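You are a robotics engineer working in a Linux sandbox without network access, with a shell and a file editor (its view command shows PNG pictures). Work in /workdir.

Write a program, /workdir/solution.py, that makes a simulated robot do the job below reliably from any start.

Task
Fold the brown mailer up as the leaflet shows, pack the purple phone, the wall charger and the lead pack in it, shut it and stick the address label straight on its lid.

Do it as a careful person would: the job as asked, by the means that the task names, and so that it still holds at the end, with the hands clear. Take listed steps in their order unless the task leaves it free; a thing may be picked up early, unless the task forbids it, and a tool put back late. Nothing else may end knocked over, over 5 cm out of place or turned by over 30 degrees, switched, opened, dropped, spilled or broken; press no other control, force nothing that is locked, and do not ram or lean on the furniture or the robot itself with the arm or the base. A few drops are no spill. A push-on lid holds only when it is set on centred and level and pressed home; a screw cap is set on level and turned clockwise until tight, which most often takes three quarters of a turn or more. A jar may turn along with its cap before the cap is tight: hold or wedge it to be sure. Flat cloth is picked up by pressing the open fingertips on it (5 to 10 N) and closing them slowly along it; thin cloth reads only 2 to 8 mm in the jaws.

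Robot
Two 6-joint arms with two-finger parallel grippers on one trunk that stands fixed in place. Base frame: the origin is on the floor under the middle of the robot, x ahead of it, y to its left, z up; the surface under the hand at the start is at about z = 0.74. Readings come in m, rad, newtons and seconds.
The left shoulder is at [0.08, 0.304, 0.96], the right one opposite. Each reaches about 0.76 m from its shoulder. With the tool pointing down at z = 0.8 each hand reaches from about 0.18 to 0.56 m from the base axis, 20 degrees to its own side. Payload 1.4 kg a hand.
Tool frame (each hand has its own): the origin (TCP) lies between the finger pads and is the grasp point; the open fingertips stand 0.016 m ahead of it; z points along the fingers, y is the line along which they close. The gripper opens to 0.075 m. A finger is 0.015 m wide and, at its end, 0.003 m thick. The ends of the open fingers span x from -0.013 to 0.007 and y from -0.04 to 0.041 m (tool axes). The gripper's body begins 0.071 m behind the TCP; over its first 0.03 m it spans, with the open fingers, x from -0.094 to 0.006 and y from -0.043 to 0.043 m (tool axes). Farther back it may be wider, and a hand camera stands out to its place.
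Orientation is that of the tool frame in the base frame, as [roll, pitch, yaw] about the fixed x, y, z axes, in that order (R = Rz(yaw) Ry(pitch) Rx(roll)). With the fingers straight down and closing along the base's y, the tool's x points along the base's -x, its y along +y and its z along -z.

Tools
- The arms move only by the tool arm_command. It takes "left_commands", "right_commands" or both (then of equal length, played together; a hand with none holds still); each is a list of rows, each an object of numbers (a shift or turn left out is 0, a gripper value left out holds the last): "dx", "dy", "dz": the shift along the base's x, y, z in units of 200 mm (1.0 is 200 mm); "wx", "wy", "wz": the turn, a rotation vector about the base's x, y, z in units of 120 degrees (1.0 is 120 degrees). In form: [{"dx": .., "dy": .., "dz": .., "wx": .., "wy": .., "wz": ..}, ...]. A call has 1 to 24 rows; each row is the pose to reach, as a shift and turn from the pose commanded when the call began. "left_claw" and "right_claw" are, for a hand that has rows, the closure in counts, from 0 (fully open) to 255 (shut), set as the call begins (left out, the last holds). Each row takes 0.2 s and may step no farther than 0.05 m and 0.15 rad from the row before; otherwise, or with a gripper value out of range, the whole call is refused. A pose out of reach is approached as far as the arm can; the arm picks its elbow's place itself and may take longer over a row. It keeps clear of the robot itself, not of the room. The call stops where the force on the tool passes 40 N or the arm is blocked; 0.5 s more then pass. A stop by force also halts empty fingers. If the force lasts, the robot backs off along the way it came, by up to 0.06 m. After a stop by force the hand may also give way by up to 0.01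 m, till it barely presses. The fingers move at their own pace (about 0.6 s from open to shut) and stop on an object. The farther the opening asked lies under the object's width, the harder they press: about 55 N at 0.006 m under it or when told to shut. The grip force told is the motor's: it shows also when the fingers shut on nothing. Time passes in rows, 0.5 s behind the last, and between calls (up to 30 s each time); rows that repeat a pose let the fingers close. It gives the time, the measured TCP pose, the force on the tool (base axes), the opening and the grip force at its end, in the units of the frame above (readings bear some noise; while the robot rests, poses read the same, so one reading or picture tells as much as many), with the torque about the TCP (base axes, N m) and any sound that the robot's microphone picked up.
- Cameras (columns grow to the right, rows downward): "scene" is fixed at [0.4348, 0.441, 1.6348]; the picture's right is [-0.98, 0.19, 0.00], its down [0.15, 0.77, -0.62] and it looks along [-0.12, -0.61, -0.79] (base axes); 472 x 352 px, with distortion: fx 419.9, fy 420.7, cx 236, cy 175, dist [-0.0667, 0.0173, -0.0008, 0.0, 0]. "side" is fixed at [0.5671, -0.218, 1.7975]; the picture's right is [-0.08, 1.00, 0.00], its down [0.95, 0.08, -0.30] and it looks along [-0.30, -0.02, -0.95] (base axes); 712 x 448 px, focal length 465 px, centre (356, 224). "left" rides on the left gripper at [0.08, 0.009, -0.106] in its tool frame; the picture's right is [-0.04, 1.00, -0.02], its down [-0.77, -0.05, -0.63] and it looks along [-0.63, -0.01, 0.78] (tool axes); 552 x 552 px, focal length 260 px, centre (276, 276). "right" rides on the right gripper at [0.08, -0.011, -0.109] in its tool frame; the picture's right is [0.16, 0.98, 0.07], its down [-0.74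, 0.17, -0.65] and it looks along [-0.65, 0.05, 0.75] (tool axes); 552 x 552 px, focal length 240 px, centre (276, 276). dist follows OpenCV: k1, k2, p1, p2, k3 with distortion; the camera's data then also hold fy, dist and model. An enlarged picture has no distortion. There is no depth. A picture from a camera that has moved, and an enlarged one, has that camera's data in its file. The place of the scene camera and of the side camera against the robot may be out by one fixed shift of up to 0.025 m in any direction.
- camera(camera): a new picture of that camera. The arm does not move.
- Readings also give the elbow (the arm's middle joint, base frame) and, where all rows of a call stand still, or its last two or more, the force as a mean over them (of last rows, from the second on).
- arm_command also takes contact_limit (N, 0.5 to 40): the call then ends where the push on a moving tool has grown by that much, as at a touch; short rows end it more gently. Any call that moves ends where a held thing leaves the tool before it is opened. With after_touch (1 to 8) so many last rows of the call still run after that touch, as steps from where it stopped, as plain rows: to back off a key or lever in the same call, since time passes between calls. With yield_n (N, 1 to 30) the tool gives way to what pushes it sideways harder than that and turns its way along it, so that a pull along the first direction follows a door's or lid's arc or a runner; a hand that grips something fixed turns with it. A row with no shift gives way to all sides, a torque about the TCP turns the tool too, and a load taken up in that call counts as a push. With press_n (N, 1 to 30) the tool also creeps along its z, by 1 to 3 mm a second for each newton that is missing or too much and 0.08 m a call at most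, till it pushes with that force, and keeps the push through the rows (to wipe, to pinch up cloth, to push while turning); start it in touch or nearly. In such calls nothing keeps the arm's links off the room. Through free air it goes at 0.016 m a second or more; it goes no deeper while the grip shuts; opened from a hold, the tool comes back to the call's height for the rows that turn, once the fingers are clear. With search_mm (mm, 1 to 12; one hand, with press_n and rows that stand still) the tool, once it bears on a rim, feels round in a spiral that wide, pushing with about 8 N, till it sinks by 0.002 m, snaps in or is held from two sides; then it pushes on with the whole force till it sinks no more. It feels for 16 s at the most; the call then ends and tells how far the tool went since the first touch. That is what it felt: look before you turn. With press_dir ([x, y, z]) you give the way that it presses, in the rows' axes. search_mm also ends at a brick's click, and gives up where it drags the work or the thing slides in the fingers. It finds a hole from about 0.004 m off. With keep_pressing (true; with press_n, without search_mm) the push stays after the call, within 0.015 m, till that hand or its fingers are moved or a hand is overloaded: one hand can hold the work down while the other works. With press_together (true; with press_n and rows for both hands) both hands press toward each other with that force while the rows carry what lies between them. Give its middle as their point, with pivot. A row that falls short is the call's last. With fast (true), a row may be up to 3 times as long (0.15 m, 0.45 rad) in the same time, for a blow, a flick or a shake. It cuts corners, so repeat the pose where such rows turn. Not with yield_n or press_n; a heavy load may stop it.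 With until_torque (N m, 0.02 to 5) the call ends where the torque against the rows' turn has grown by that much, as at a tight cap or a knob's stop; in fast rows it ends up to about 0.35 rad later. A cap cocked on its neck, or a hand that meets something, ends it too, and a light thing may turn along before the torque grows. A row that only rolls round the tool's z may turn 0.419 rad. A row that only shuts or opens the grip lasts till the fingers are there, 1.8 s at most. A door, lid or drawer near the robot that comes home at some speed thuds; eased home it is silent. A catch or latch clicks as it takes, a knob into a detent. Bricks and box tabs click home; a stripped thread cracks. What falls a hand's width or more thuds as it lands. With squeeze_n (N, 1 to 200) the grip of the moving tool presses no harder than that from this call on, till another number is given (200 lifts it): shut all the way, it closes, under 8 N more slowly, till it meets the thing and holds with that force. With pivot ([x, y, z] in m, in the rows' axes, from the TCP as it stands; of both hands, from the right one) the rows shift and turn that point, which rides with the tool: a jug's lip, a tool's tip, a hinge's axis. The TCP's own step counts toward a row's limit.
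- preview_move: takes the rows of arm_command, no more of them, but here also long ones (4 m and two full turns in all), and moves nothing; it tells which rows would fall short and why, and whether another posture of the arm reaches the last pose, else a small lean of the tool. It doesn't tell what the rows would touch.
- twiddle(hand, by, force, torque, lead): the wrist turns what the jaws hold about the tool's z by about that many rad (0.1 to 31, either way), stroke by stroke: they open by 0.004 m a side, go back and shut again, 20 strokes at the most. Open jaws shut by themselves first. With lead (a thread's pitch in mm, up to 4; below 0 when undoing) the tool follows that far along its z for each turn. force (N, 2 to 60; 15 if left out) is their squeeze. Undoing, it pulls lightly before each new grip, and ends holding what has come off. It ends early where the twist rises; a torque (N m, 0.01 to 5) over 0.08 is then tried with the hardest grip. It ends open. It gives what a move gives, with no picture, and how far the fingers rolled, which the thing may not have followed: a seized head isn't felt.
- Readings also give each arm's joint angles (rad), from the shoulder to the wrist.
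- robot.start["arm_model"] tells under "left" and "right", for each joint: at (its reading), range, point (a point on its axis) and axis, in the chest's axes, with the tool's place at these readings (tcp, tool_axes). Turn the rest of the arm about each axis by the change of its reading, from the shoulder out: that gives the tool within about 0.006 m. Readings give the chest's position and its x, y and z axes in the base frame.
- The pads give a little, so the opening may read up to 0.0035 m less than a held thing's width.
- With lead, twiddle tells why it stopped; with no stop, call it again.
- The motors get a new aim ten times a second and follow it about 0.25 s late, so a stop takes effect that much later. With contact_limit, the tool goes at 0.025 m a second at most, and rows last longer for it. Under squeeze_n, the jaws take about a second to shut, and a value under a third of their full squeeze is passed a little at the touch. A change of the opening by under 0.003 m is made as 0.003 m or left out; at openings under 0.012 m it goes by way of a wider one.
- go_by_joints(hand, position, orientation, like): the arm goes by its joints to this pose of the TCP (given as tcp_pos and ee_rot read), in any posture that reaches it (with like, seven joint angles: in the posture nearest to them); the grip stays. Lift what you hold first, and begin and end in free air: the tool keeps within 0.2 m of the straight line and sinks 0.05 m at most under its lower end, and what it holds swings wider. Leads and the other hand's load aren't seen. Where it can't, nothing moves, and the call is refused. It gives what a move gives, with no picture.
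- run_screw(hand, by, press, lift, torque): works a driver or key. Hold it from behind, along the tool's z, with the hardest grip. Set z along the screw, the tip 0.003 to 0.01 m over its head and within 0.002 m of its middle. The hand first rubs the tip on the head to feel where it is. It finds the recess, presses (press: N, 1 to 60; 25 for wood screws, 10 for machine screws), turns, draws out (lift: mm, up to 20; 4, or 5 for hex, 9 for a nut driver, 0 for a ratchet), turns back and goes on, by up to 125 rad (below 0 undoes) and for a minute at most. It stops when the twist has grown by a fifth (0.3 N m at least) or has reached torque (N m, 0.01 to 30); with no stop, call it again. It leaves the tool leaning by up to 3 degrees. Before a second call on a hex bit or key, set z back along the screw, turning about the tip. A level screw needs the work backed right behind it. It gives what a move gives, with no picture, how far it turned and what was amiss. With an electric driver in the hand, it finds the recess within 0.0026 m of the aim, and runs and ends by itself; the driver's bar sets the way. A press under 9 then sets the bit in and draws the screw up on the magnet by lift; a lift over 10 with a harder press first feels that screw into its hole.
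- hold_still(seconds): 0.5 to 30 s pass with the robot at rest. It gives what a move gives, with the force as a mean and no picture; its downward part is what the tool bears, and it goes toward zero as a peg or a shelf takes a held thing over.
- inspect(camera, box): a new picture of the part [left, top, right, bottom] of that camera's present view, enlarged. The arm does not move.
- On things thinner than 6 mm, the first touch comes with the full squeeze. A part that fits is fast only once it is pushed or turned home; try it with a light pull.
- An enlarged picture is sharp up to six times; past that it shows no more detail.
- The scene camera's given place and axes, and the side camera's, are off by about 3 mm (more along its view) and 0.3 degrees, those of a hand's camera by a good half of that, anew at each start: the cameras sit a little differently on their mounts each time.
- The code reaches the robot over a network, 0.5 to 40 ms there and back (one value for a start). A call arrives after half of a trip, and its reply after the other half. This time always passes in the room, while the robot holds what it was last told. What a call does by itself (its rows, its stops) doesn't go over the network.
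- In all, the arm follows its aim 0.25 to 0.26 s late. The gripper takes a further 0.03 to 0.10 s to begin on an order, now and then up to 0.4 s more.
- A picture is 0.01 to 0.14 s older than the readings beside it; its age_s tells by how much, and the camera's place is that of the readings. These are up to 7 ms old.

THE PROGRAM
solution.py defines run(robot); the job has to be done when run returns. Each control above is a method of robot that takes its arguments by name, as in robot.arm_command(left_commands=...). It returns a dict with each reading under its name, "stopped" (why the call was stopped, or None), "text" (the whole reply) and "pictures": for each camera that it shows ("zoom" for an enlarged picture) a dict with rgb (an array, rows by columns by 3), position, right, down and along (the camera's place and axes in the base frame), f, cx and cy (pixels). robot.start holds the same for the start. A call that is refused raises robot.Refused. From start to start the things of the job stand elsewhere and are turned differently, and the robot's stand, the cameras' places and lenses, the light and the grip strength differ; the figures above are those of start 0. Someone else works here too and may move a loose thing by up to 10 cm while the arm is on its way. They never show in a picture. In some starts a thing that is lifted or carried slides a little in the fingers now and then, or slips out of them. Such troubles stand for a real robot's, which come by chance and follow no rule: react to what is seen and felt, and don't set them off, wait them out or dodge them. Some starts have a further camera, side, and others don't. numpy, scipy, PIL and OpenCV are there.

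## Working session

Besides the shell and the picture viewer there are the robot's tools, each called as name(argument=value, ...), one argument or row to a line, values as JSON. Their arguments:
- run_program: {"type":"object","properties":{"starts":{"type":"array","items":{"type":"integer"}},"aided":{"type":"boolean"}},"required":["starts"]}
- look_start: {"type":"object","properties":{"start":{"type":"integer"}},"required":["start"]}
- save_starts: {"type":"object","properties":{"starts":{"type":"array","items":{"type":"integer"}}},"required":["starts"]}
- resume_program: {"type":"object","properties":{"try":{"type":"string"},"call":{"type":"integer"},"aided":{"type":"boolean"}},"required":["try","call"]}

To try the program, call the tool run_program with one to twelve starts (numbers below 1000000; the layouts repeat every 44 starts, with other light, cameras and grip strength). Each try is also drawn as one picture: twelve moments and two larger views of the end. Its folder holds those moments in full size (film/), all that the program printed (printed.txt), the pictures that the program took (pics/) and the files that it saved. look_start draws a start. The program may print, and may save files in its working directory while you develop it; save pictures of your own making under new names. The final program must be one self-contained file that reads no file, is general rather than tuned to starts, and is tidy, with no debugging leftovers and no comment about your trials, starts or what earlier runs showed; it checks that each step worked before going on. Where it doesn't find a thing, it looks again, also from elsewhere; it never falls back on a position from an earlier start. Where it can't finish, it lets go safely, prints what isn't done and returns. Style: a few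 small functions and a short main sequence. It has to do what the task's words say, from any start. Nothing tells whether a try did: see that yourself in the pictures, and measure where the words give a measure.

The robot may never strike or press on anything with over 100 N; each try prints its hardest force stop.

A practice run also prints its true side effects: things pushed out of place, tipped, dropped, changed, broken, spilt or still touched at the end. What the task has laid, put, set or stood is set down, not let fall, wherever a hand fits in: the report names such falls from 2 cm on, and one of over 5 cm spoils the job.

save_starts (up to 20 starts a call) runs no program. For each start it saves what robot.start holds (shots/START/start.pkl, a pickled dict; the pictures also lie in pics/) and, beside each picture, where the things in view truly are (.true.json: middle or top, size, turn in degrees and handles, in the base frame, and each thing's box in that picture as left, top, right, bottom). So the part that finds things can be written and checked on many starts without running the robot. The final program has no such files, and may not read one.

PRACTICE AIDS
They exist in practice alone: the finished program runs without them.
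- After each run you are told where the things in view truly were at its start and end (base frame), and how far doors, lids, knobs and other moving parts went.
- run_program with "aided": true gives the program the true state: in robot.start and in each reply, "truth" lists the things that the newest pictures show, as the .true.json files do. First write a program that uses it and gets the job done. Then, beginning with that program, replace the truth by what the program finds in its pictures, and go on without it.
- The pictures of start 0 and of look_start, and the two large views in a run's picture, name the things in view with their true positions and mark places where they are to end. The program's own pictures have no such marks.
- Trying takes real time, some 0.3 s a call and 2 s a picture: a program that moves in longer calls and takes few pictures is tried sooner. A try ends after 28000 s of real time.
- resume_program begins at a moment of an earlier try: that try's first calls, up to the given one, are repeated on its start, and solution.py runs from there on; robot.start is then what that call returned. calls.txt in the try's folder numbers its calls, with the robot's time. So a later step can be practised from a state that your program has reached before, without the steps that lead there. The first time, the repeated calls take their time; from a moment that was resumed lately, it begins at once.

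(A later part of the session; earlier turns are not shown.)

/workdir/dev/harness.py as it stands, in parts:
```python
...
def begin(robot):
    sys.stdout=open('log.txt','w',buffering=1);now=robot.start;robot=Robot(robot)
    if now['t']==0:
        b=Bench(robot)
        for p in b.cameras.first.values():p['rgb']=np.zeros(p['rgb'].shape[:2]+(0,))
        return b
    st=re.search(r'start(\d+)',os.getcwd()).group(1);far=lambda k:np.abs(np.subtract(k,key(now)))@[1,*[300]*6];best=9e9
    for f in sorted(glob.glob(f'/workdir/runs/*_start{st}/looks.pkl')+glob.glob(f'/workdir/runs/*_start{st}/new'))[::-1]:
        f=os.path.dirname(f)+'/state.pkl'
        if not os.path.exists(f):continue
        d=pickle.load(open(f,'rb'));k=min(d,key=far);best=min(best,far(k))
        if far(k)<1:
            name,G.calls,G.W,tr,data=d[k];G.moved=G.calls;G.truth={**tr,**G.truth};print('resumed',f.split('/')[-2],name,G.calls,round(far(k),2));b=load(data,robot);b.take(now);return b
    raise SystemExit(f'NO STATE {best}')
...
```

resume_program(
  try="086_start1",
  call=595,
  aided=true,
)

```text
start 1: the program crashed; ended at 774 s after 0 calls; force stops 0; side effects: none; picture: runs/087_start1/film.png
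truly, at the start (base frame, m): brown mailer middle [0.315, 0.036, 0.747], turned -91.0 degrees; purple phone middle [0.376, 0.336, 0.754], turned 58.0 degrees; brown mailer inside top [0.319, 0.036, 0.748], turned -91.0 degrees; wall charger middle [0.566, 0.234, 0.754], turned -128.0 degrees; lead pack middle [0.496, 0.357, 0.754], turned 136.0 degrees; address label middle [0.469, -0.295, 0.821], turned -100.0 degrees; brown mailer right front ear middle [0.228, -0.076, 0.747], turned to -0.0 degrees (shut 90.0, open 0.0); brown mailer front wall middle [0.229, 0.037, 0.747], turned to 0.0 degrees (shut 90.0, open 0.0); brown mailer right outer wall middle [0.314, -0.086, 0.747], turned to -0.0 degrees (shut 90.0, open 0.0); brown mailer right wall top middle [0.313, -0.12, 0.747], turned to 0.0 degrees (shut 90.0, open 0.0); brown mailer left inner wall middle [0.317, 0.224, 0.747], turned to 0.0 degrees (shut 90.0, open 0.0); brown mailer left wall top middle [0.317, 0.191, 0.747], turned to 0.0 degrees (shut 90.0, open 0.0); brown mailer right inner wall middle [0.313, -0.152, 0.747], turned to 0.0 degrees (shut 90.0, open 0.0); brown mailer left outer wall middle [0.317, 0.158, 0.747], turned to -0.0 degrees (shut 90.0, open 0.0); brown mailer right back ear middle [0.399, -0.078, 0.747], turned to 0.0 degrees (shut 90.0, open 0.0); brown mailer back wall middle [0.402, 0.035, 0.747], turned to -0.0 degrees (shut 90.0, open 0.0)
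truly, at the end (base frame, m): brown mailer middle [0.381, 0.008, 0.747], turned -85.0 degrees; purple phone middle [0.374, 0.013, 0.756], turned 4.0 degrees; brown mailer inside top [0.385, 0.009, 0.748], turned -85.0 degrees; wall charger middle [0.377, 0.001, 0.787], turned -86.0 degrees; lead pack middle [0.375, 0.01, 0.771], turned 94.0 degrees; address label middle [0.469, -0.295, 0.821], turned -100.0 degrees; brown mailer tuck flap middle [0.391, 0.009, 0.929], turned to 54.0 degrees (shut 90.0, open 0.0); brown mailer left lid wing middle [0.396, 0.091, 0.86], turned to 93.9 degrees (shut 90.0, open 0.0); brown mailer left back ear middle [0.403, 0.099, 0.776], turned to 89.5 degrees (shut 90.0, open 0.0); brown mailer left wall top middle [0.373, 0.097, 0.809], turned to 88.8 degrees (shut 90.0, open 0.0); brown mailer right lid wing middle [0.41, -0.071, 0.86], turned to 91.8 degrees (shut 90.0, open 0.0); brown mailer left outer wall middle [0.373, 0.099, 0.778], turned to 89.6 degrees (shut 90.0, open 0.0); brown mailer left inner wall middle [0.373, 0.094, 0.779], turned to 90.5 degrees (shut 90.0, open 0.0); brown mailer left front ear middle [0.342, 0.094, 0.776], turned to 89.5 degrees (shut 90.0, open 0.0); brown mailer lid middle [0.426, 0.012, 0.863], turned to 9.1 degrees (shut 90.0, open 0.0); brown mailer right wall top middle [0.389, -0.08, 0.809], turned to 88.5 degrees (shut 90.0, open 0.0)
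truly, parts that move: brown mailer right front ear turns from 90 (shut) to 0 (open) degrees: -0 at the start, -0 to -0 on the way, -0 at the end; brown mailer front wall turns from 90 (shut) to 0 (open) degrees: 0 at the start, 0 to 90 on the way, 90 at the end; brown mailer right outer wall turns from 90 (shut) to 0 (open) degrees: -0 at the start, -0 to 89.6 on the way, 89.6 at the end; brown mailer right wall top turns from 90 (shut) to 0 (open) degrees: 0 at the start, 0 to 88.5 on the way, 88.5 at the end; brown mailer left inner wall turns from 90 (shut) to 0 (open) degrees: 0 at the start, 0 to 90.5 on the way, 90.5 at the end; brown mailer left wall top turns from 90 (shut) to 0 (open) degrees: 0 at the start, 0 to 88.8 on the way, 88.8 at the end; brown mailer right inner wall turns from 90 (shut) to 0 (open) degrees: 0 at the start, 0 to 90.9 on the way, 90.9 at the end; brown mailer left outer wall turns from 90 (shut) to 0 (open) degrees: -0 at the start, -0 to 89.6 on the way, 89.6 at the end
NO STATE 1.4899999999999909
```

```bash
cd /workdir && ./last 1 595 720
```

```text
(no output)
```

```bash
cd /workdir && sed -i 's/if far(k)<1:/if far(k)<4:/' dev/harness.py
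```

```text
(no output)
```

resume_program(
  try="086_start1",
  call=595,
  aided=true,
)

```text
start 1: the program ran to its end; ended at 875 s after 69 calls; force stops 0; side effects: none; picture: runs/088_start1/film.png
truly, at the start (base frame, m): brown mailer middle [0.315, 0.036, 0.747], turned -91.0 degrees; purple phone middle [0.376, 0.336, 0.754], turned 58.0 degrees; brown mailer inside top [0.319, 0.036, 0.748], turned -91.0 degrees; wall charger middle [0.566, 0.234, 0.754], turned -128.0 degrees; lead pack middle [0.496, 0.357, 0.754], turned 136.0 degrees; address label middle [0.469, -0.295, 0.821], turned -100.0 degrees; brown mailer right front ear middle [0.228, -0.076, 0.747], turned to -0.0 degrees (shut 90.0, open 0.0); brown mailer front wall middle [0.229, 0.037, 0.747], turned to 0.0 degrees (shut 90.0, open 0.0); brown mailer right outer wall middle [0.314, -0.086, 0.747], turned to -0.0 degrees (shut 90.0, open 0.0); brown mailer right wall top middle [0.313, -0.12, 0.747], turned to 0.0 degrees (shut 90.0, open 0.0); brown mailer left inner wall middle [0.317, 0.224, 0.747], turned to 0.0 degrees (shut 90.0, open 0.0); brown mailer left wall top middle [0.317, 0.191, 0.747], turned to 0.0 degrees (shut 90.0, open 0.0); brown mailer right inner wall middle [0.313, -0.152, 0.747], turned to 0.0 degrees (shut 90.0, open 0.0); brown mailer left outer wall middle [0.317, 0.158, 0.747], turned to -0.0 degrees (shut 90.0, open 0.0); brown mailer right back ear middle [0.399, -0.078, 0.747], turned to 0.0 degrees (shut 90.0, open 0.0); brown mailer back wall middle [0.402, 0.035, 0.747], turned to -0.0 degrees (shut 90.0, open 0.0)
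truly, at the end (base frame, m): brown mailer middle [0.374, 0.007, 0.747], turned -87.0 degrees; purple phone middle [0.368, 0.012, 0.756], turned 2.0 degrees; brown mailer inside top [0.378, 0.007, 0.748], turned -87.0 degrees; wall charger middle [0.371, 0.0, 0.787], turned -88.0 degrees; lead pack middle [0.369, 0.009, 0.771], turned 92.0 degrees; address label middle [0.375, -0.025, 0.808], turned -85.0 degrees; brown mailer left wall top middle [0.37, 0.096, 0.809], turned to 88.8 degrees (shut 90.0, open 0.0); brown mailer right wall top middle [0.379, -0.082, 0.809], turned to 88.5 degrees (shut 90.0, open 0.0); brown mailer left front ear middle [0.338, 0.094, 0.777], turned to 89.5 degrees (shut 90.0, open 0.0); brown mailer left outer wall middle [0.37, 0.098, 0.778], turned to 89.6 degrees (shut 90.0, open 0.0); brown mailer left lid wing middle [0.37, 0.088, 0.784], turned to 93.9 degrees (shut 90.0, open 0.0); brown mailer left inner wall middle [0.37, 0.093, 0.779], turned to 90.5 degrees (shut 90.0, open 0.0); brown mailer right outer wall middle [0.379, -0.084, 0.778], turned to 89.6 degrees (shut 90.0, open 0.0); brown mailer right lid wing middle [0.378, -0.075, 0.784], turned to 91.8 degrees (shut 90.0, open 0.0); brown mailer right inner wall middle [0.379, -0.079, 0.779], turned to 90.8 degrees (shut 90.0, open 0.0); brown mailer lid middle [0.374, 0.007, 0.807], turned to 91.0 degrees (shut 90.0, open 0.0)
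truly, parts that move: brown mailer right front ear turns from 90 (shut) to 0 (open) degrees: -0 at the start, -0 to -0 on the way, -0 at the end; brown mailer front wall turns from 90 (shut) to 0 (open) degrees: 0 at the start, 0 to 90 on the way, 89.2 at the end; brown mailer right outer wall turns from 90 (shut) to 0 (open) degrees: -0 at the start, -0 to 89.6 on the way, 89.6 at the end; brown mailer right wall top turns from 90 (shut) to 0 (open) degrees: 0 at the start, 0 to 88.5 on the way, 88.5 at the end; brown mailer left inner wall turns from 90 (shut) to 0 (open) degrees: 0 at the start, 0 to 90.5 on the way, 90.5 at the end; brown mailer left wall top turns from 90 (shut) to 0 (open) degrees: 0 at the start, 0 to 88.8 on the way, 88.8 at the end; brown mailer right inner wall turns from 90 (shut) to 0 (open) degrees: 0 at the start, 0 to 90.8 on the way, 90.8 at the end; brown mailer left outer wall turns from 90 (shut) to 0 (open) degrees: -0 at the start, -0 to 89.6 on the way, 89.6 at the end
```

```bash
cd /workdir && ./last 1 595 720
```

```text
#597 tuck_in4 go [379 15 -85] F=90 B=91 L=9 T=54 rfe=90 lfe=90 rbe=90 lbe=90 rw=92 lw=94 ro=90 lo=90 rt=88 lt=89 ri=91 li=90 |l g0/40 f-1 0 1 p-132 80 77
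#604 tuck_in5 LOOK0 [379 15 -85] : e-0 2 1 lfe-9 lt-7 li+12 q0.81 ~rfe83 rbe85 lbe83
#606 tuck_in6 L=47 T=71 |r g42/0 f1 1 -1 p-1 -29 126
#610 tuck_in7 LOOK1 [379 15 -85] : e-0 2 1 lo+10 ri+7 li+6 q0.75 ~rfe82 lfe83 rbe84 lbe82
#612 tuck_in8 [378 16 -85] T=76 |l g0/40 f-1 0 1 p-7 62 44
#614 tuck_in10 T=97 |l g0/40 f-1 -1 0 p-7 63 44|r g42/1 f-1 2 -1 p0 -23 116
#616 tuck_in10 L=53 T=113 |l g0/40 f-1 -2 1 p-7 62 43|r g42/1 f-1 3 -2 p-1 -19 107
#618 tuck_in10 L=70 |l g0/40 f-1 -2 1 p-7 62 43|r g42/1 f-1 3 -1 p-1 -29 81
#620 tuck_in12 [373 14 -87] T=104 |l g0/40 f1 0 -1 p-12 68 46|r g42/0 f0 0 0 p0 -42 83
#622 tuck_in13 |l g0/41 f2 0 -2 p-100 89 76|r g42/0 f-1 0 -1 p2 -44 152
#626 tuck_in15 LOOK2 [373 14 -87] : e0 2 1 T+6 lw-14 li-93 q0.87 ~rfe84 lfe82 rbe85 lbe83 ri96
== #621 tuck_in t806 [373 14 -87] 
#631 shut_lid5 LOOK3 [373 14 -87] : e0 2 1 T+8 lw-11 li-94 q0.82 ~rfe82 lfe82 rbe84 lbe83 ri96
#632 shut_lid6 L=90 T=89 |r g0/40 f0 0 -2 p0 -42 60
#633 shut_lid7 |r g0/40 f0 0 0 p-2 -39 109
#637 shut_lid8 LOOK4 [373 14 -87] : e0 2 1 lw-13 lt+6 q0.79 ~rfe79 rbe81 lbe84 ri98
== #633 shut_lid t817 [373 14 -87] 
#639 take_label9 |r g28/0 f0 0 0 p295 57 78
#640 take_label10 |r g0/52 f1 1 -2 p295 59 83
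#641 take_label11 |r g0/52 f1 2 -1 p289 36 162
MOVED 642 address label -58 265 -23
#646 stick_labe5 LOOK5 [373 14 -87] : e0 1 1 rw-10 lt+6 q0.79 ~lfe99 rbe97 lbe84 ri98
MOVED 647 address label -6 -2 -46
#647 stick_labe6 |r g0/52 f0 0 0 p29 -28 76
#649 stick_labe8 |l g0/40 f1 0 -4 p26 25 64
MOVED 650 address label -2 0 -3
#650 stick_labe9 [372 14 -87] |r g12/0 f0 0 0 p29 -27 76
MOVED 651 address label -1 0 -7
#651 stick_labe10 |r g12/0 f0 -1 1 p29 -57 77
MOVED 652 address label 0 0 -2
#652 stick_labe11 |r g12/0 f0 0 0 p118 -57 125|l g0/40 f-1 0 2 p27 25 77
#653 stick_labe13 |l g0/40 f1 1 -2 p23 -9 62
#654 stick_labe14 |l g0/41 f0 0 1 p28 -2 77
#655 stick_labe13 |l g0/40 f1 1 -3 p7 -32 61
#656 stick_labe14 |l g0/40 f0 0 1 p14 -26 81
#657 stick_labe13 |l g0/41 f1 1 -2 p39 -33 61
#658 stick_labe14 |l g0/40 f-1 0 3 p44 -30 74
#659 stick_labe13 |l g0/40 f2 0 -5 p39 31 63
#660 stick_labe14 |l g0/40 f1 0 -1 p40 33 80
#661 stick_labe13 |l g0/41 f2 0 -5 p9 30 63
#662 stick_labe14 |l g0/40 f1 0 -1 p10 32 76
== #664 stick_label t875 [372 14 -87] 
```

View /workdir/runs/088_start1/film.png

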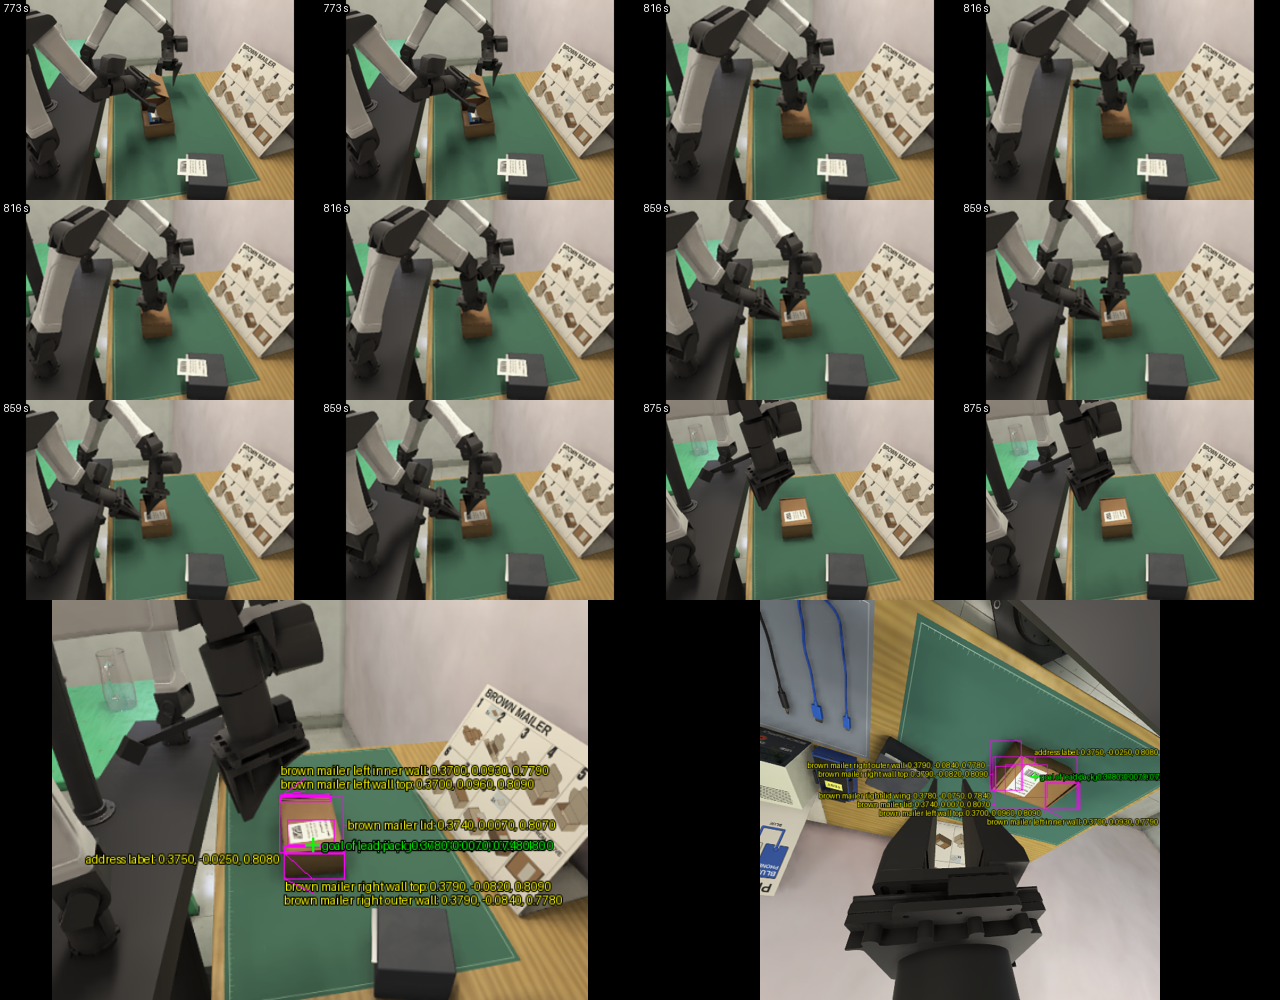

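```bash
cd /workdir && cat src/90_things.py; ./show find_label find_item
```

```text
# ---------------------------------------------------------------- moving the things to pack

HOVER = shift(z=35)
UPRIGHT, ANY_LEAN = (0, 10, 20), (0, -10, 10, -20, 20, 30, 38)


def azimuth(v):
    return np.degrees(np.arctan2(v[1], v[0]))


def reaches(bench, arm, pose, least=2):
    return all(bench.ease(arm, rise @ pose, 75) > least for rise in (HOVER, np.eye(4)))


def grasps(bench, name, leans):
    """Ways to take a thing: the arm, its lean, and the thing's pose once the fingers have squared it."""
    ways = {}
    for angle, lean, arm in product((0, 180, 18, -18, 162, 198), leans, bench.arms):
        pose = bench.items[name] @ turn(UP, angle)
        if (arm, lean) not in ways and reaches(bench, arm, pose @ grasp(lean)):
            ways[arm, lean] = arm, lean, pose
    return list(ways.values())


def has_stayed(bench, name):
    """Looks at a thing from close by; if it is gone from there, seeks it anew."""
    before = bench.items[name]
    views = bench.cameras.views(block(before, 340, 340, 0))
    if not spot_item(bench, views, name, before, (340, 340), 2):
        find_items(bench)
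    bench.items[name] = min((bench.items[name] @ turn(UP, a) for a in (0, 180)), key=lambda pose: apart(before, pose))
    return apart(before, bench.items[name], 40) < 8


def carry(bench, name, arm, lean, pose, place, rise=HOVER):
    """Takes a thing and sets it down at a place; returns whether it got there."""
    width, angle = ITEMS[name][2], inv(bench.items[name]) @ pose
    bench.stand_by(bench.arm(-arm.side), **ASIDE)
    bench.go(arm, HOVER @ pose @ grasp(lean), 75)
    if not has_stayed(bench, name):
        return False
    hold = bench.items.pop(name) @ angle @ grasp(lean)
    bench.move({arm: [hold]})
    bench.grip(0, arm, settle=8, squeeze_n=9)
    arm.load = np.insert(block(inv(grasp(lean)), ITEMS[name][1] - 16, width - 16, 0, step=32), 3, 9, 1)
    bench.move({arm: [HOVER @ hold]}, settle=0)
    if arm.gap > width - 10:
        bench.go(arm, rise @ place @ grasp(lean))
        bench.move({arm: [shift(z=6) @ place @ grasp(lean), (place @ grasp(lean), down(2))]})
    arrived, arm.load = arm.gap > width - 10, NO_LOAD
    bench.grip(arm.gap + 14, arm, squeeze_n=200)
    bench.move({arm: [rise @ arm.goal]}, settle=0)
    bench.items[name] = place
    if not arrived:
        find_items(bench)
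    return arrived


def rake(bench, name):
    """Pulls a thing that is too far to take toward an arm, with the fingertips over its far edge."""
    def stroke(arm, angle, lean):
        pose = bench.items[name] @ turn(UP, angle)
        edge = apply(pose, (-ITEMS[name][2 if angle % 180 else 1] / 2 - 14, 0, 0))
        toward = azimuth(arm.points[0] - edge)
        start = hand(edge, toward + 90 * arm.side, lean, toward)
        return start, min(bench.ease(arm, start, 0, 2), 3) + 20 * cos(toward - yaw(pose)) - lean / 10, pose[:3, 0]

    way = max(product(bench.arms, (0, 90, 180, 270), (30, 40, 50, 58)), key=lambda way: stroke(*way)[1])
    bench.stand_by(bench.arm(-way[0].side), **ASIDE)
    bench.go(way[0], HOVER @ stroke(*way)[0], 0)
    if has_stayed(bench, name):
        start, _, direction = stroke(*way)
        end = shift(*110 * direction) @ start
        bench.move({way[0]: [(start, down(2)), (end, down(2)), HOVER @ end]}, speed=50)
        bench.items[name] = shift(*95 * direction) @ bench.items[name]
        has_stayed(bench, name)


def free_places(bench, name, needed):
    """Places on the mat for a thing, the roomiest and nearest first."""
    outline = block(np.eye(4), *ITEMS[name][1:3], 0, step=20)
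    spots = cells_about(bench.mat @ shift(z=8), *MAT, 14).reshape(-1, 3)
    taken = cKDTree(np.vstack([needed, bench.fixtures.data, *bench.item_points(but=name)]))
    turns = [turn(UP, yaw(bench.mat) + angle) for angle in range(0, 360, 30)]
    places = np.array([shift(*spot) @ turns for spot in spots[taken.query(spots)[0] > 25]]).reshape(-1, 4, 4)
    points = np.array([apply(place, outline) for place in places])
    room = np.minimum(taken.query(points, distance_upper_bound=30)[0], bench.inside_mat(points) + 18).min(1)
    ways = norm(places[:, :3, 3] - bench.items[name][:3, 3], axis=1)
    return [places[i] for i in np.argsort(ways / 50 - np.minimum(room, 30)) if room[i] > 12]


def middle_places(bench, name):
    """Places at which a thing can pass from one hand to the other."""
    places = [shift(x, 0, bench.table + 9) @ turn(UP, angle) for x in (370, 310, 430) for angle in (90, -90)]
    return [place for place in places
            if all(distance(block(place, *ITEMS[name][1:]), other).min() > 20 for other in bench.item_points(but=name))]


def in_the_way(bench, name, needed):
    return distance(block(bench.items[name], *ITEMS[name][1:]), needed).min() < 9


def park(bench, name, needed, leans=()):
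    """Gets a thing clear of the points that the work needs, and to where it can be taken with one of the leans."""
    for _ in range(8):
        if not in_the_way(bench, name, needed) and (not leans or grasps(bench, name, leans)):
            return
        ways = grasps(bench, name, ANY_LEAN)
        if not ways:
            rake(bench, name)
            continue
        move = next(((arm, lean, pose, place) for place in free_places(bench, name, needed) + middle_places(bench, name)
                     for arm, lean, pose in ways if reaches(bench, arm, place @ grasp(lean), 6)
                     and (not leans or any(reaches(bench, arm, place @ grasp(later), 10) for later in leans))), None)
        require(move, f"there is no room to put the {name} aside")
        carry(bench, name, *move)
    raise Trouble(f"the {name} could not be put aside")


def pack(bench):
    """Stacks the things in the middle of the mailer."""
    for name in [name for name in ITEMS if name not in bench.packed]:
        for _ in range(4):
            park(bench, name, block(bench.box.pose @ shift(y=30), 300, 290, 0), UPRIGHT)
            bench.measure()
            height = 2 + sum(ITEMS[other][3] for other in bench.packed)
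            arm, lean, pose = grasps(bench, name, UPRIGHT)[0]
            if carry(bench, name, arm, lean, pose, bench.box.pose @ in_box(arm.side, height + 8), shift(z=90 - height)):
                bench.packed.append(name)
                del bench.items[name]
                break
        require(name in bench.packed, f"the {name} is not packed")


# ---------------------------------------------------------------- sliding the flat blank

HANDLES = np.vstack([grid(np.linspace(-190, 190, 7), (-30, 30), [0]).reshape(-1, 3),
                     grid((-60, 60), (-90, 90, 150, 200, 250), [0]).reshape(-1, 3)])


def fingertip(arm, point):
    """Shut fingers on a point, leaning toward the shoulder as far as the reach needs."""
    way = arm.points[0] - point
    return hand(point, azimuth(way) + 90 * arm.side, np.clip((norm(way[:2]) - 380) / 5, 0, 50), azimuth(way))


def slide_route(bench, goal):
    """Poses of the blank on its way to a goal; it is turned where there is room for that."""
    def through(*stops):
        return [between(a, b, t) @ inv(BLANK_MIDDLE) for a, b in zip(stops, stops[1:])
                for t in np.linspace(0, 1, int(apart(a, b) / 35) + 2)[1:]]

    def merit(route):
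        points = np.vstack([apply(pose, BLANK[::6]) for pose in route])
        return min(bench.fixtures.query(points, distance_upper_bound=20)[0].min(), 20) - len(route) / 2

    start, end = bench.box.pose @ BLANK_MIDDLE, goal @ BLANK_MIDDLE
    places = grid(range(290, 460, 30), range(-180, 181, 40), [bench.table]).reshape(-1, 3)
    detours = [through(start, frame(start[:3, :3], place), frame(end[:3, :3], place), end)
               for place in places[bench.inside_mat(places) > 110]]
    return [bench.box.pose] + max([through(start, end)] + detours, key=merit)


def slide_along(bench, route):
    """Presses both hands on the blank and takes it as far along a route as they can."""
    def count(arm, track):
        fine = (bench.inside_mat(point) > 10 and bench.ease(arm, fingertip(arm, point), 0, 7) > 5 for point in track)
        return next((i for i, good in enumerate(fine) if not good), len(track))

    tracks = np.stack([apply(pose, HANDLES) for pose in route], 1)
    gaps = tracks[:, None, :, 1] - tracks[:, :, 1]
    counts = np.minimum.outer(*([count(arm, track) for track in tracks] for arm in bench.arms))
    counts = np.minimum(counts, np.cumprod(gaps > 200, 2).sum(2))
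    balance = norm((HANDLES[:, None] + HANDLES) / 2 - (0, 50, 0), axis=2) + np.abs(gaps[..., 0] - 270)
    pair = np.unravel_index((counts - balance / 1000).argmax(), counts.shape)
    require(counts[pair] > 1, "the hands cannot slide the blank")
    poses = {arm: [fingertip(arm, point) for point in tracks[i, :counts[pair]]] for arm, i in zip(bench.arms, pair)}
    for arm in bench.arms:
        bench.go(arm, HOVER @ poses[arm][0], 1)
    bench.measure()
    if apart(bench.box.pose, route[0]) < 15:
        bench.move({arm: [shift(z=6) @ poses[arm][0], (poses[arm][0], down(7))] for arm in poses}, 50)
        bench.move({arm: [(b, down(7) + 2 * unit(offset(a, b)[:3])) for a, b in zip(stops, stops[1:])]
                    for arm, stops in poses.items()}, 50)
        bench.move({arm: [(shift(*offset(arm.pose, arm.goal)[:2]) @ arm.goal, down(7))] for arm in poses}, 40)
        bench.move({arm: [arm.pose, HOVER @ arm.pose] for arm in poses})
        bench.box.pose = route[counts[pair] - 1]
        bench.measure()


def bring_blank(bench):
    """Clears the way, then slides the blank to where its front wall is lifted."""
    goal, flaps = bench.spots["front lift"], block(np.eye(4), 470, 114, 0)
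    later = [apply(spot, BLANK if i < 3 else flaps) for i, spot in enumerate(list(bench.spots.values())[:5])]
    for attempt in range(10):
        route = slide_route(bench, goal)
        needed = np.vstack(later + [apply(pose, BLANK) for pose in route])[::3]
        for name in sorted(bench.items, key=lambda name: bench.items[name][0, 3]):
            park(bench, name, needed)
        here, there = (min(margins(bench, pose, *stages()["front lift"])) for pose in (bench.box.pose, goal))
        if apart(bench.box.pose, goal) < 45 and here > min(there, 8) - 2 * attempt:
            return
        slide_along(bench, route)
    raise Trouble("the blank could not be brought in front of the arms")


def find_label(views, cells, angles):
    """The score and pose of the label, with its y pointing into the feeder."""
    label, feeder = block(np.eye(4), 59, 84, 0, step=1), block(shift(y=45), 110, 100, 0, step=1)
    margin = label[(np.abs(label[:, :2]) > (22, 35)).any(1)]
    evidence = from_above(views, "white", cells) - from_above(views, "dark", cells)
    return match(cells, evidence, margin, feeder[distance(feeder, label) > 0.9], angles)

def find_item(views, name, cells, allowed):
    """The score and pose, with x along it, of one of the things to pack."""
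    colour, length, width, _ = ITEMS[name]
    shape = block(np.eye(4), length - 2, width - 2, 0, step=2)
    evidence = np.mean([np.minimum(from_above(views, kind, cells - 6 * UP), from_above(views, kind, cells + 6 * UP))
                        for kind in (colour, "thing")], 0)
    return match(cells, evidence * allowed, shape, surroundings(shape, 2, 12), range(0, 180, 3))
```

```bash
cd /workdir && ls && wc -l src/* && cat do && cat build
```

```text
build
dev
do
last
pics
pics.sh
py
runs
shots
show
solution.py
src
start0
steps
  103 src/1_geometry.py
  288 src/2_arms.py
  114 src/3_cameras.py
  205 src/4_mailer.py
  125 src/5_survey.py
  170 src/6_bench.py
  111 src/7_poses.py
   71 src/8_planning.py
  206 src/90_things.py
  219 src/91_walls.py
  128 src/92_lid.py
 1740 total
#!/bin/bash
# usage: ./do "step;step args" [quiet]   builds and makes solution.py a runner of these steps
/workdir/build
cat > /workdir/solution.py <<F
import sys;sys.path.insert(0,'/workdir/dev')
import harness
def run(robot):
    harness.G.cheat=$([ -z "$2" ] && echo False || echo True)
    harness.G.peek="$3".split()
    harness.steps(robot,"""$1""")
F
#!/bin/bash
LC_ALL=C; cat /workdir/src/[0-9]*.py > /workdir/dev/sol.py
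```

```bash
cd /workdir && cat src/6_bench.py
```

```text
# ---------------------------------------------------------------- the work place

ASIDE = {"lean": 0, "spread": 400}
STANCES = ({}, {"lean": 28, "spread": 160}, ASIDE)


def require(condition, otherwise):
    if not condition:
        raise Trouble(otherwise)


class Bench(Rig):
    """The robot with what it knows of its work place."""

    def __init__(self, robot):
        super().__init__(robot)
        self.cameras = Cameras(self)
        self.box = self.label = self.mat = self.holder = None
        self.items, self.spots, self.packed, self.latched = {}, {}, [], []
        self.fixtures = cKDTree(np.vstack([block(shift(400, 0, self.table + 70), 500, 1200, 0),
                                           block(shift(590, 0, self.table + 200), 0, 1200, 300)]))

    def item_points(self, but=None):
        return [block(pose, *ITEMS[name][1:]) for name, pose in self.items.items() if name != but]

    def obstacles(self):
        return np.vstack([self.fixtures.data, *self.item_points()] + ([self.box.points()] if self.box else []))

    def ease(self, arm, pose, gap=0, newtons=0):
        """How many mm a pose, pressing down with a force, has to spare: of reach and of room."""
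        q, spare = arm.solve(pose)
        if spare < -30:
            return spare
        centres, radii = arm.balls(q, gap)
        aimed = arm.balls(np.clip(q + arm.levers(q) @ down(newtons) / STIFFNESS, arm.low, arm.high), gap)[0]
        return min(spare, (np.minimum(self.fixtures.query(centres)[0] - 5, off_body(aimed) - 18) - radii).min())

    def inside_mat(self, points):
        """How far points lie inside the mat's edge."""
        return (MAT / 2 - np.abs(apply(inv(self.mat), points)[..., :2])).min(-1)

    def go(self, arm, goal, gap=None):
        self.swing(arm, goal, self.obstacles(), gap)

    def work(self, routes, **options):
        """Moves along routes that are given in the mailer's axes."""
        def placed(stop):
            pose, push = stop if isinstance(stop, tuple) else (stop, NO_PUSH)
            return self.box.pose @ pose, self.box.pose[:3, :3] @ push
        self.move({arm: [placed(stop) for stop in route] for arm, route in routes.items()}, **options)

    def approach(self, goals, gap):
        """Brings hands to poses in the mailer's axes, and follows it if it has moved meanwhile."""
        for _ in range(3):
            before = self.box.pose
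            for arm, goal in goals.items():
                self.go(arm, before @ goal, gap)
            self.measure()
            if apart(before, self.box.pose) < 20:
                return
        raise Trouble("the mailer does not stay put")

    def release(self, *arms, gap=30, retreat=50):
        """Lets go and draws back along the fingers, or more steeply where the reach ends."""
        self.move({arm: [arm.pose] for arm in arms}, settle=0)
        self.grip(gap, *arms)
        ways = {arm: [shift(z=retreat * rise) @ arm.goal @ back(retreat * (1 - rise)) for rise in (0, 0.4, 0.8)] for arm in arms}
        self.move({arm: [max(ways[arm], key=lambda pose: min(arm.solve(pose)[1], 0))] for arm in arms}, settle=0)
        if self.holder in arms:
            self.holder = None

    def stand_by(self, *arms, lean=12, spread=250):
        """Takes arms up and aside, to where their cameras overlook the table."""
        for arm in arms or self.arms:
            goal = hand((290, -spread * arm.side, 995 + 2.5 * lean), 180 + 25 * arm.side, lean, 180)
            if apart(arm.goal, goal) > 5:
                self.go(arm, goal, 20)

    def overview(self, **stance):
        self.stand_by(**stance)
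        return self.cameras.views(block(shift(450, -80, self.table), 750, 1100, 0))

    def measure(self, side=0, tilted=False, **expected):
        """Fits the mailer to new pictures, beginning with the expected angles of some hinges, on one side or both."""
        box = self.box
        for panel, each in product(expected, [side] if side else [1, -1]):
            box.angles[part(panel, each)] = expected[panel]
        require(box.track(self.cameras.views(box.points()), self.table, tilted) > 0.3, "the mailer was lost from sight")


def locate_blank(bench):
    for stance in STANCES:
        score, pose = max((find_blank(view, bench.table) for view in bench.overview(**stance)), key=lambda f: f[0])
        if score > 1.1:
            return pose
    raise Trouble("the flat mailer was not found")


def sight_blank(cameras, name, blank):
    """Where a camera is against the blank, or None; its colours are balanced on the card."""
    view = cameras.look(name, apply(blank, BLANK) if name in cameras.fixed else None)
    seen = fit_blank(view, blank)
    if seen is not None:
        points = apply(seen, BLANK)
        tones = sample(view.tones, view.project(points[view.sees(points)]))
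        cameras.tints[name] = cameras.tints[name] + np.median(tones, 0) - CARD_TONES
        return inv(seen) @ view.pose


def calibrate_on_blank(bench):
    """Looks at the flat blank from many sides to learn where the hands and cameras truly are."""
    cameras, blank, sightings = bench.cameras, locate_blank(bench), []
    for arm in bench.arms:
        target = (blank @ BLANK_MIDDLE)[:3, 3]
        for pose in sighting_poses(bench, arm, cameras.seats[arm.name], target, bench.obstacles()):
            bench.go(arm, pose, 4)
            eye = sight_blank(cameras, arm.name, blank)
            if eye is not None:
                sightings.append((arm, arm.links, eye))
        bench.stand_by(arm)
    blank, misfits = calibrate(cameras, sightings, blank) if sightings else (blank, [])
    good = [arm for (arm, _, _), misfit in zip(sightings, misfits) if misfit < 3]
    require(min(map(good.count, bench.arms)) > 5, "the arms could not be calibrated")
    for name in cameras.fixed:
        eye = sight_blank(cameras, name, blank)
        if eye is not None:
            cameras.fixes[name] = inv(cameras.seats[name]) @ blank @ eye
        else:
            cameras.trusted.remove(name)
    bench.box, bench.table = Mailer(blank), blank[2, 3]


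def map_room(bench):
    """Finds the mat and the label, and notes what must not be touched: the feeder and the leaflet behind the mat."""
    views = bench.overview(lean=0)
    for stance in STANCES:
        views += bench.overview(**stance)
        mat_score, mat = find_mat(views, bench.table)
        score, label = find_label(views, cells_about(mat @ shift(z=LABEL_HEIGHT), *MAT + 240, 3), range(0, 360, 4))
        if mat_score > 0.3 and score > 1.0:
            feeder = block(label @ shift(0, 41, -LABEL_HEIGHT / 2), 120, 118, LABEL_HEIGHT)
            leaflet = block(mat @ shift(MAT[0] / 2 + 10) @ turn(Y_AXIS, 12) @ shift(z=160), 0, MAT[1], 320)
            bench.mat, bench.label = mat, label
            bench.fixtures = cKDTree(np.vstack([feeder, block(label, 60, 85, 0), leaflet]))
            return
    raise Trouble("the mat and the label were not found")


def spot_item(bench, views, name, about, size, step):
    """Seeks a thing in an area about a pose and notes where it is; returns whether it was there."""
    cells = cells_about(shift(z=bench.table + 8 - about[2, 3]) @ about, *size, step)
    others = np.vstack([bench.fixtures.data, *bench.item_points(but=name)])
    score, pose = find_item(views, name, cells, (bench.inside_mat(cells) > -8) & (distance(cells, others) > 10))
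    if score > 0.35:
        bench.items[name] = pose
    return score > 0.35


def find_items(bench):
    """Finds the things that are still to be packed."""
    views, wanted = [], [name for name in ITEMS if name not in bench.packed]
    for stance in STANCES:
        views += bench.overview(**stance)
        bench.items = {}
        missing = [name for name in wanted if not spot_item(bench, views, name, bench.mat, MAT + 60, 3)]
        if not missing:
            return
    raise Trouble("not found: " + ", ".join(missing))
```

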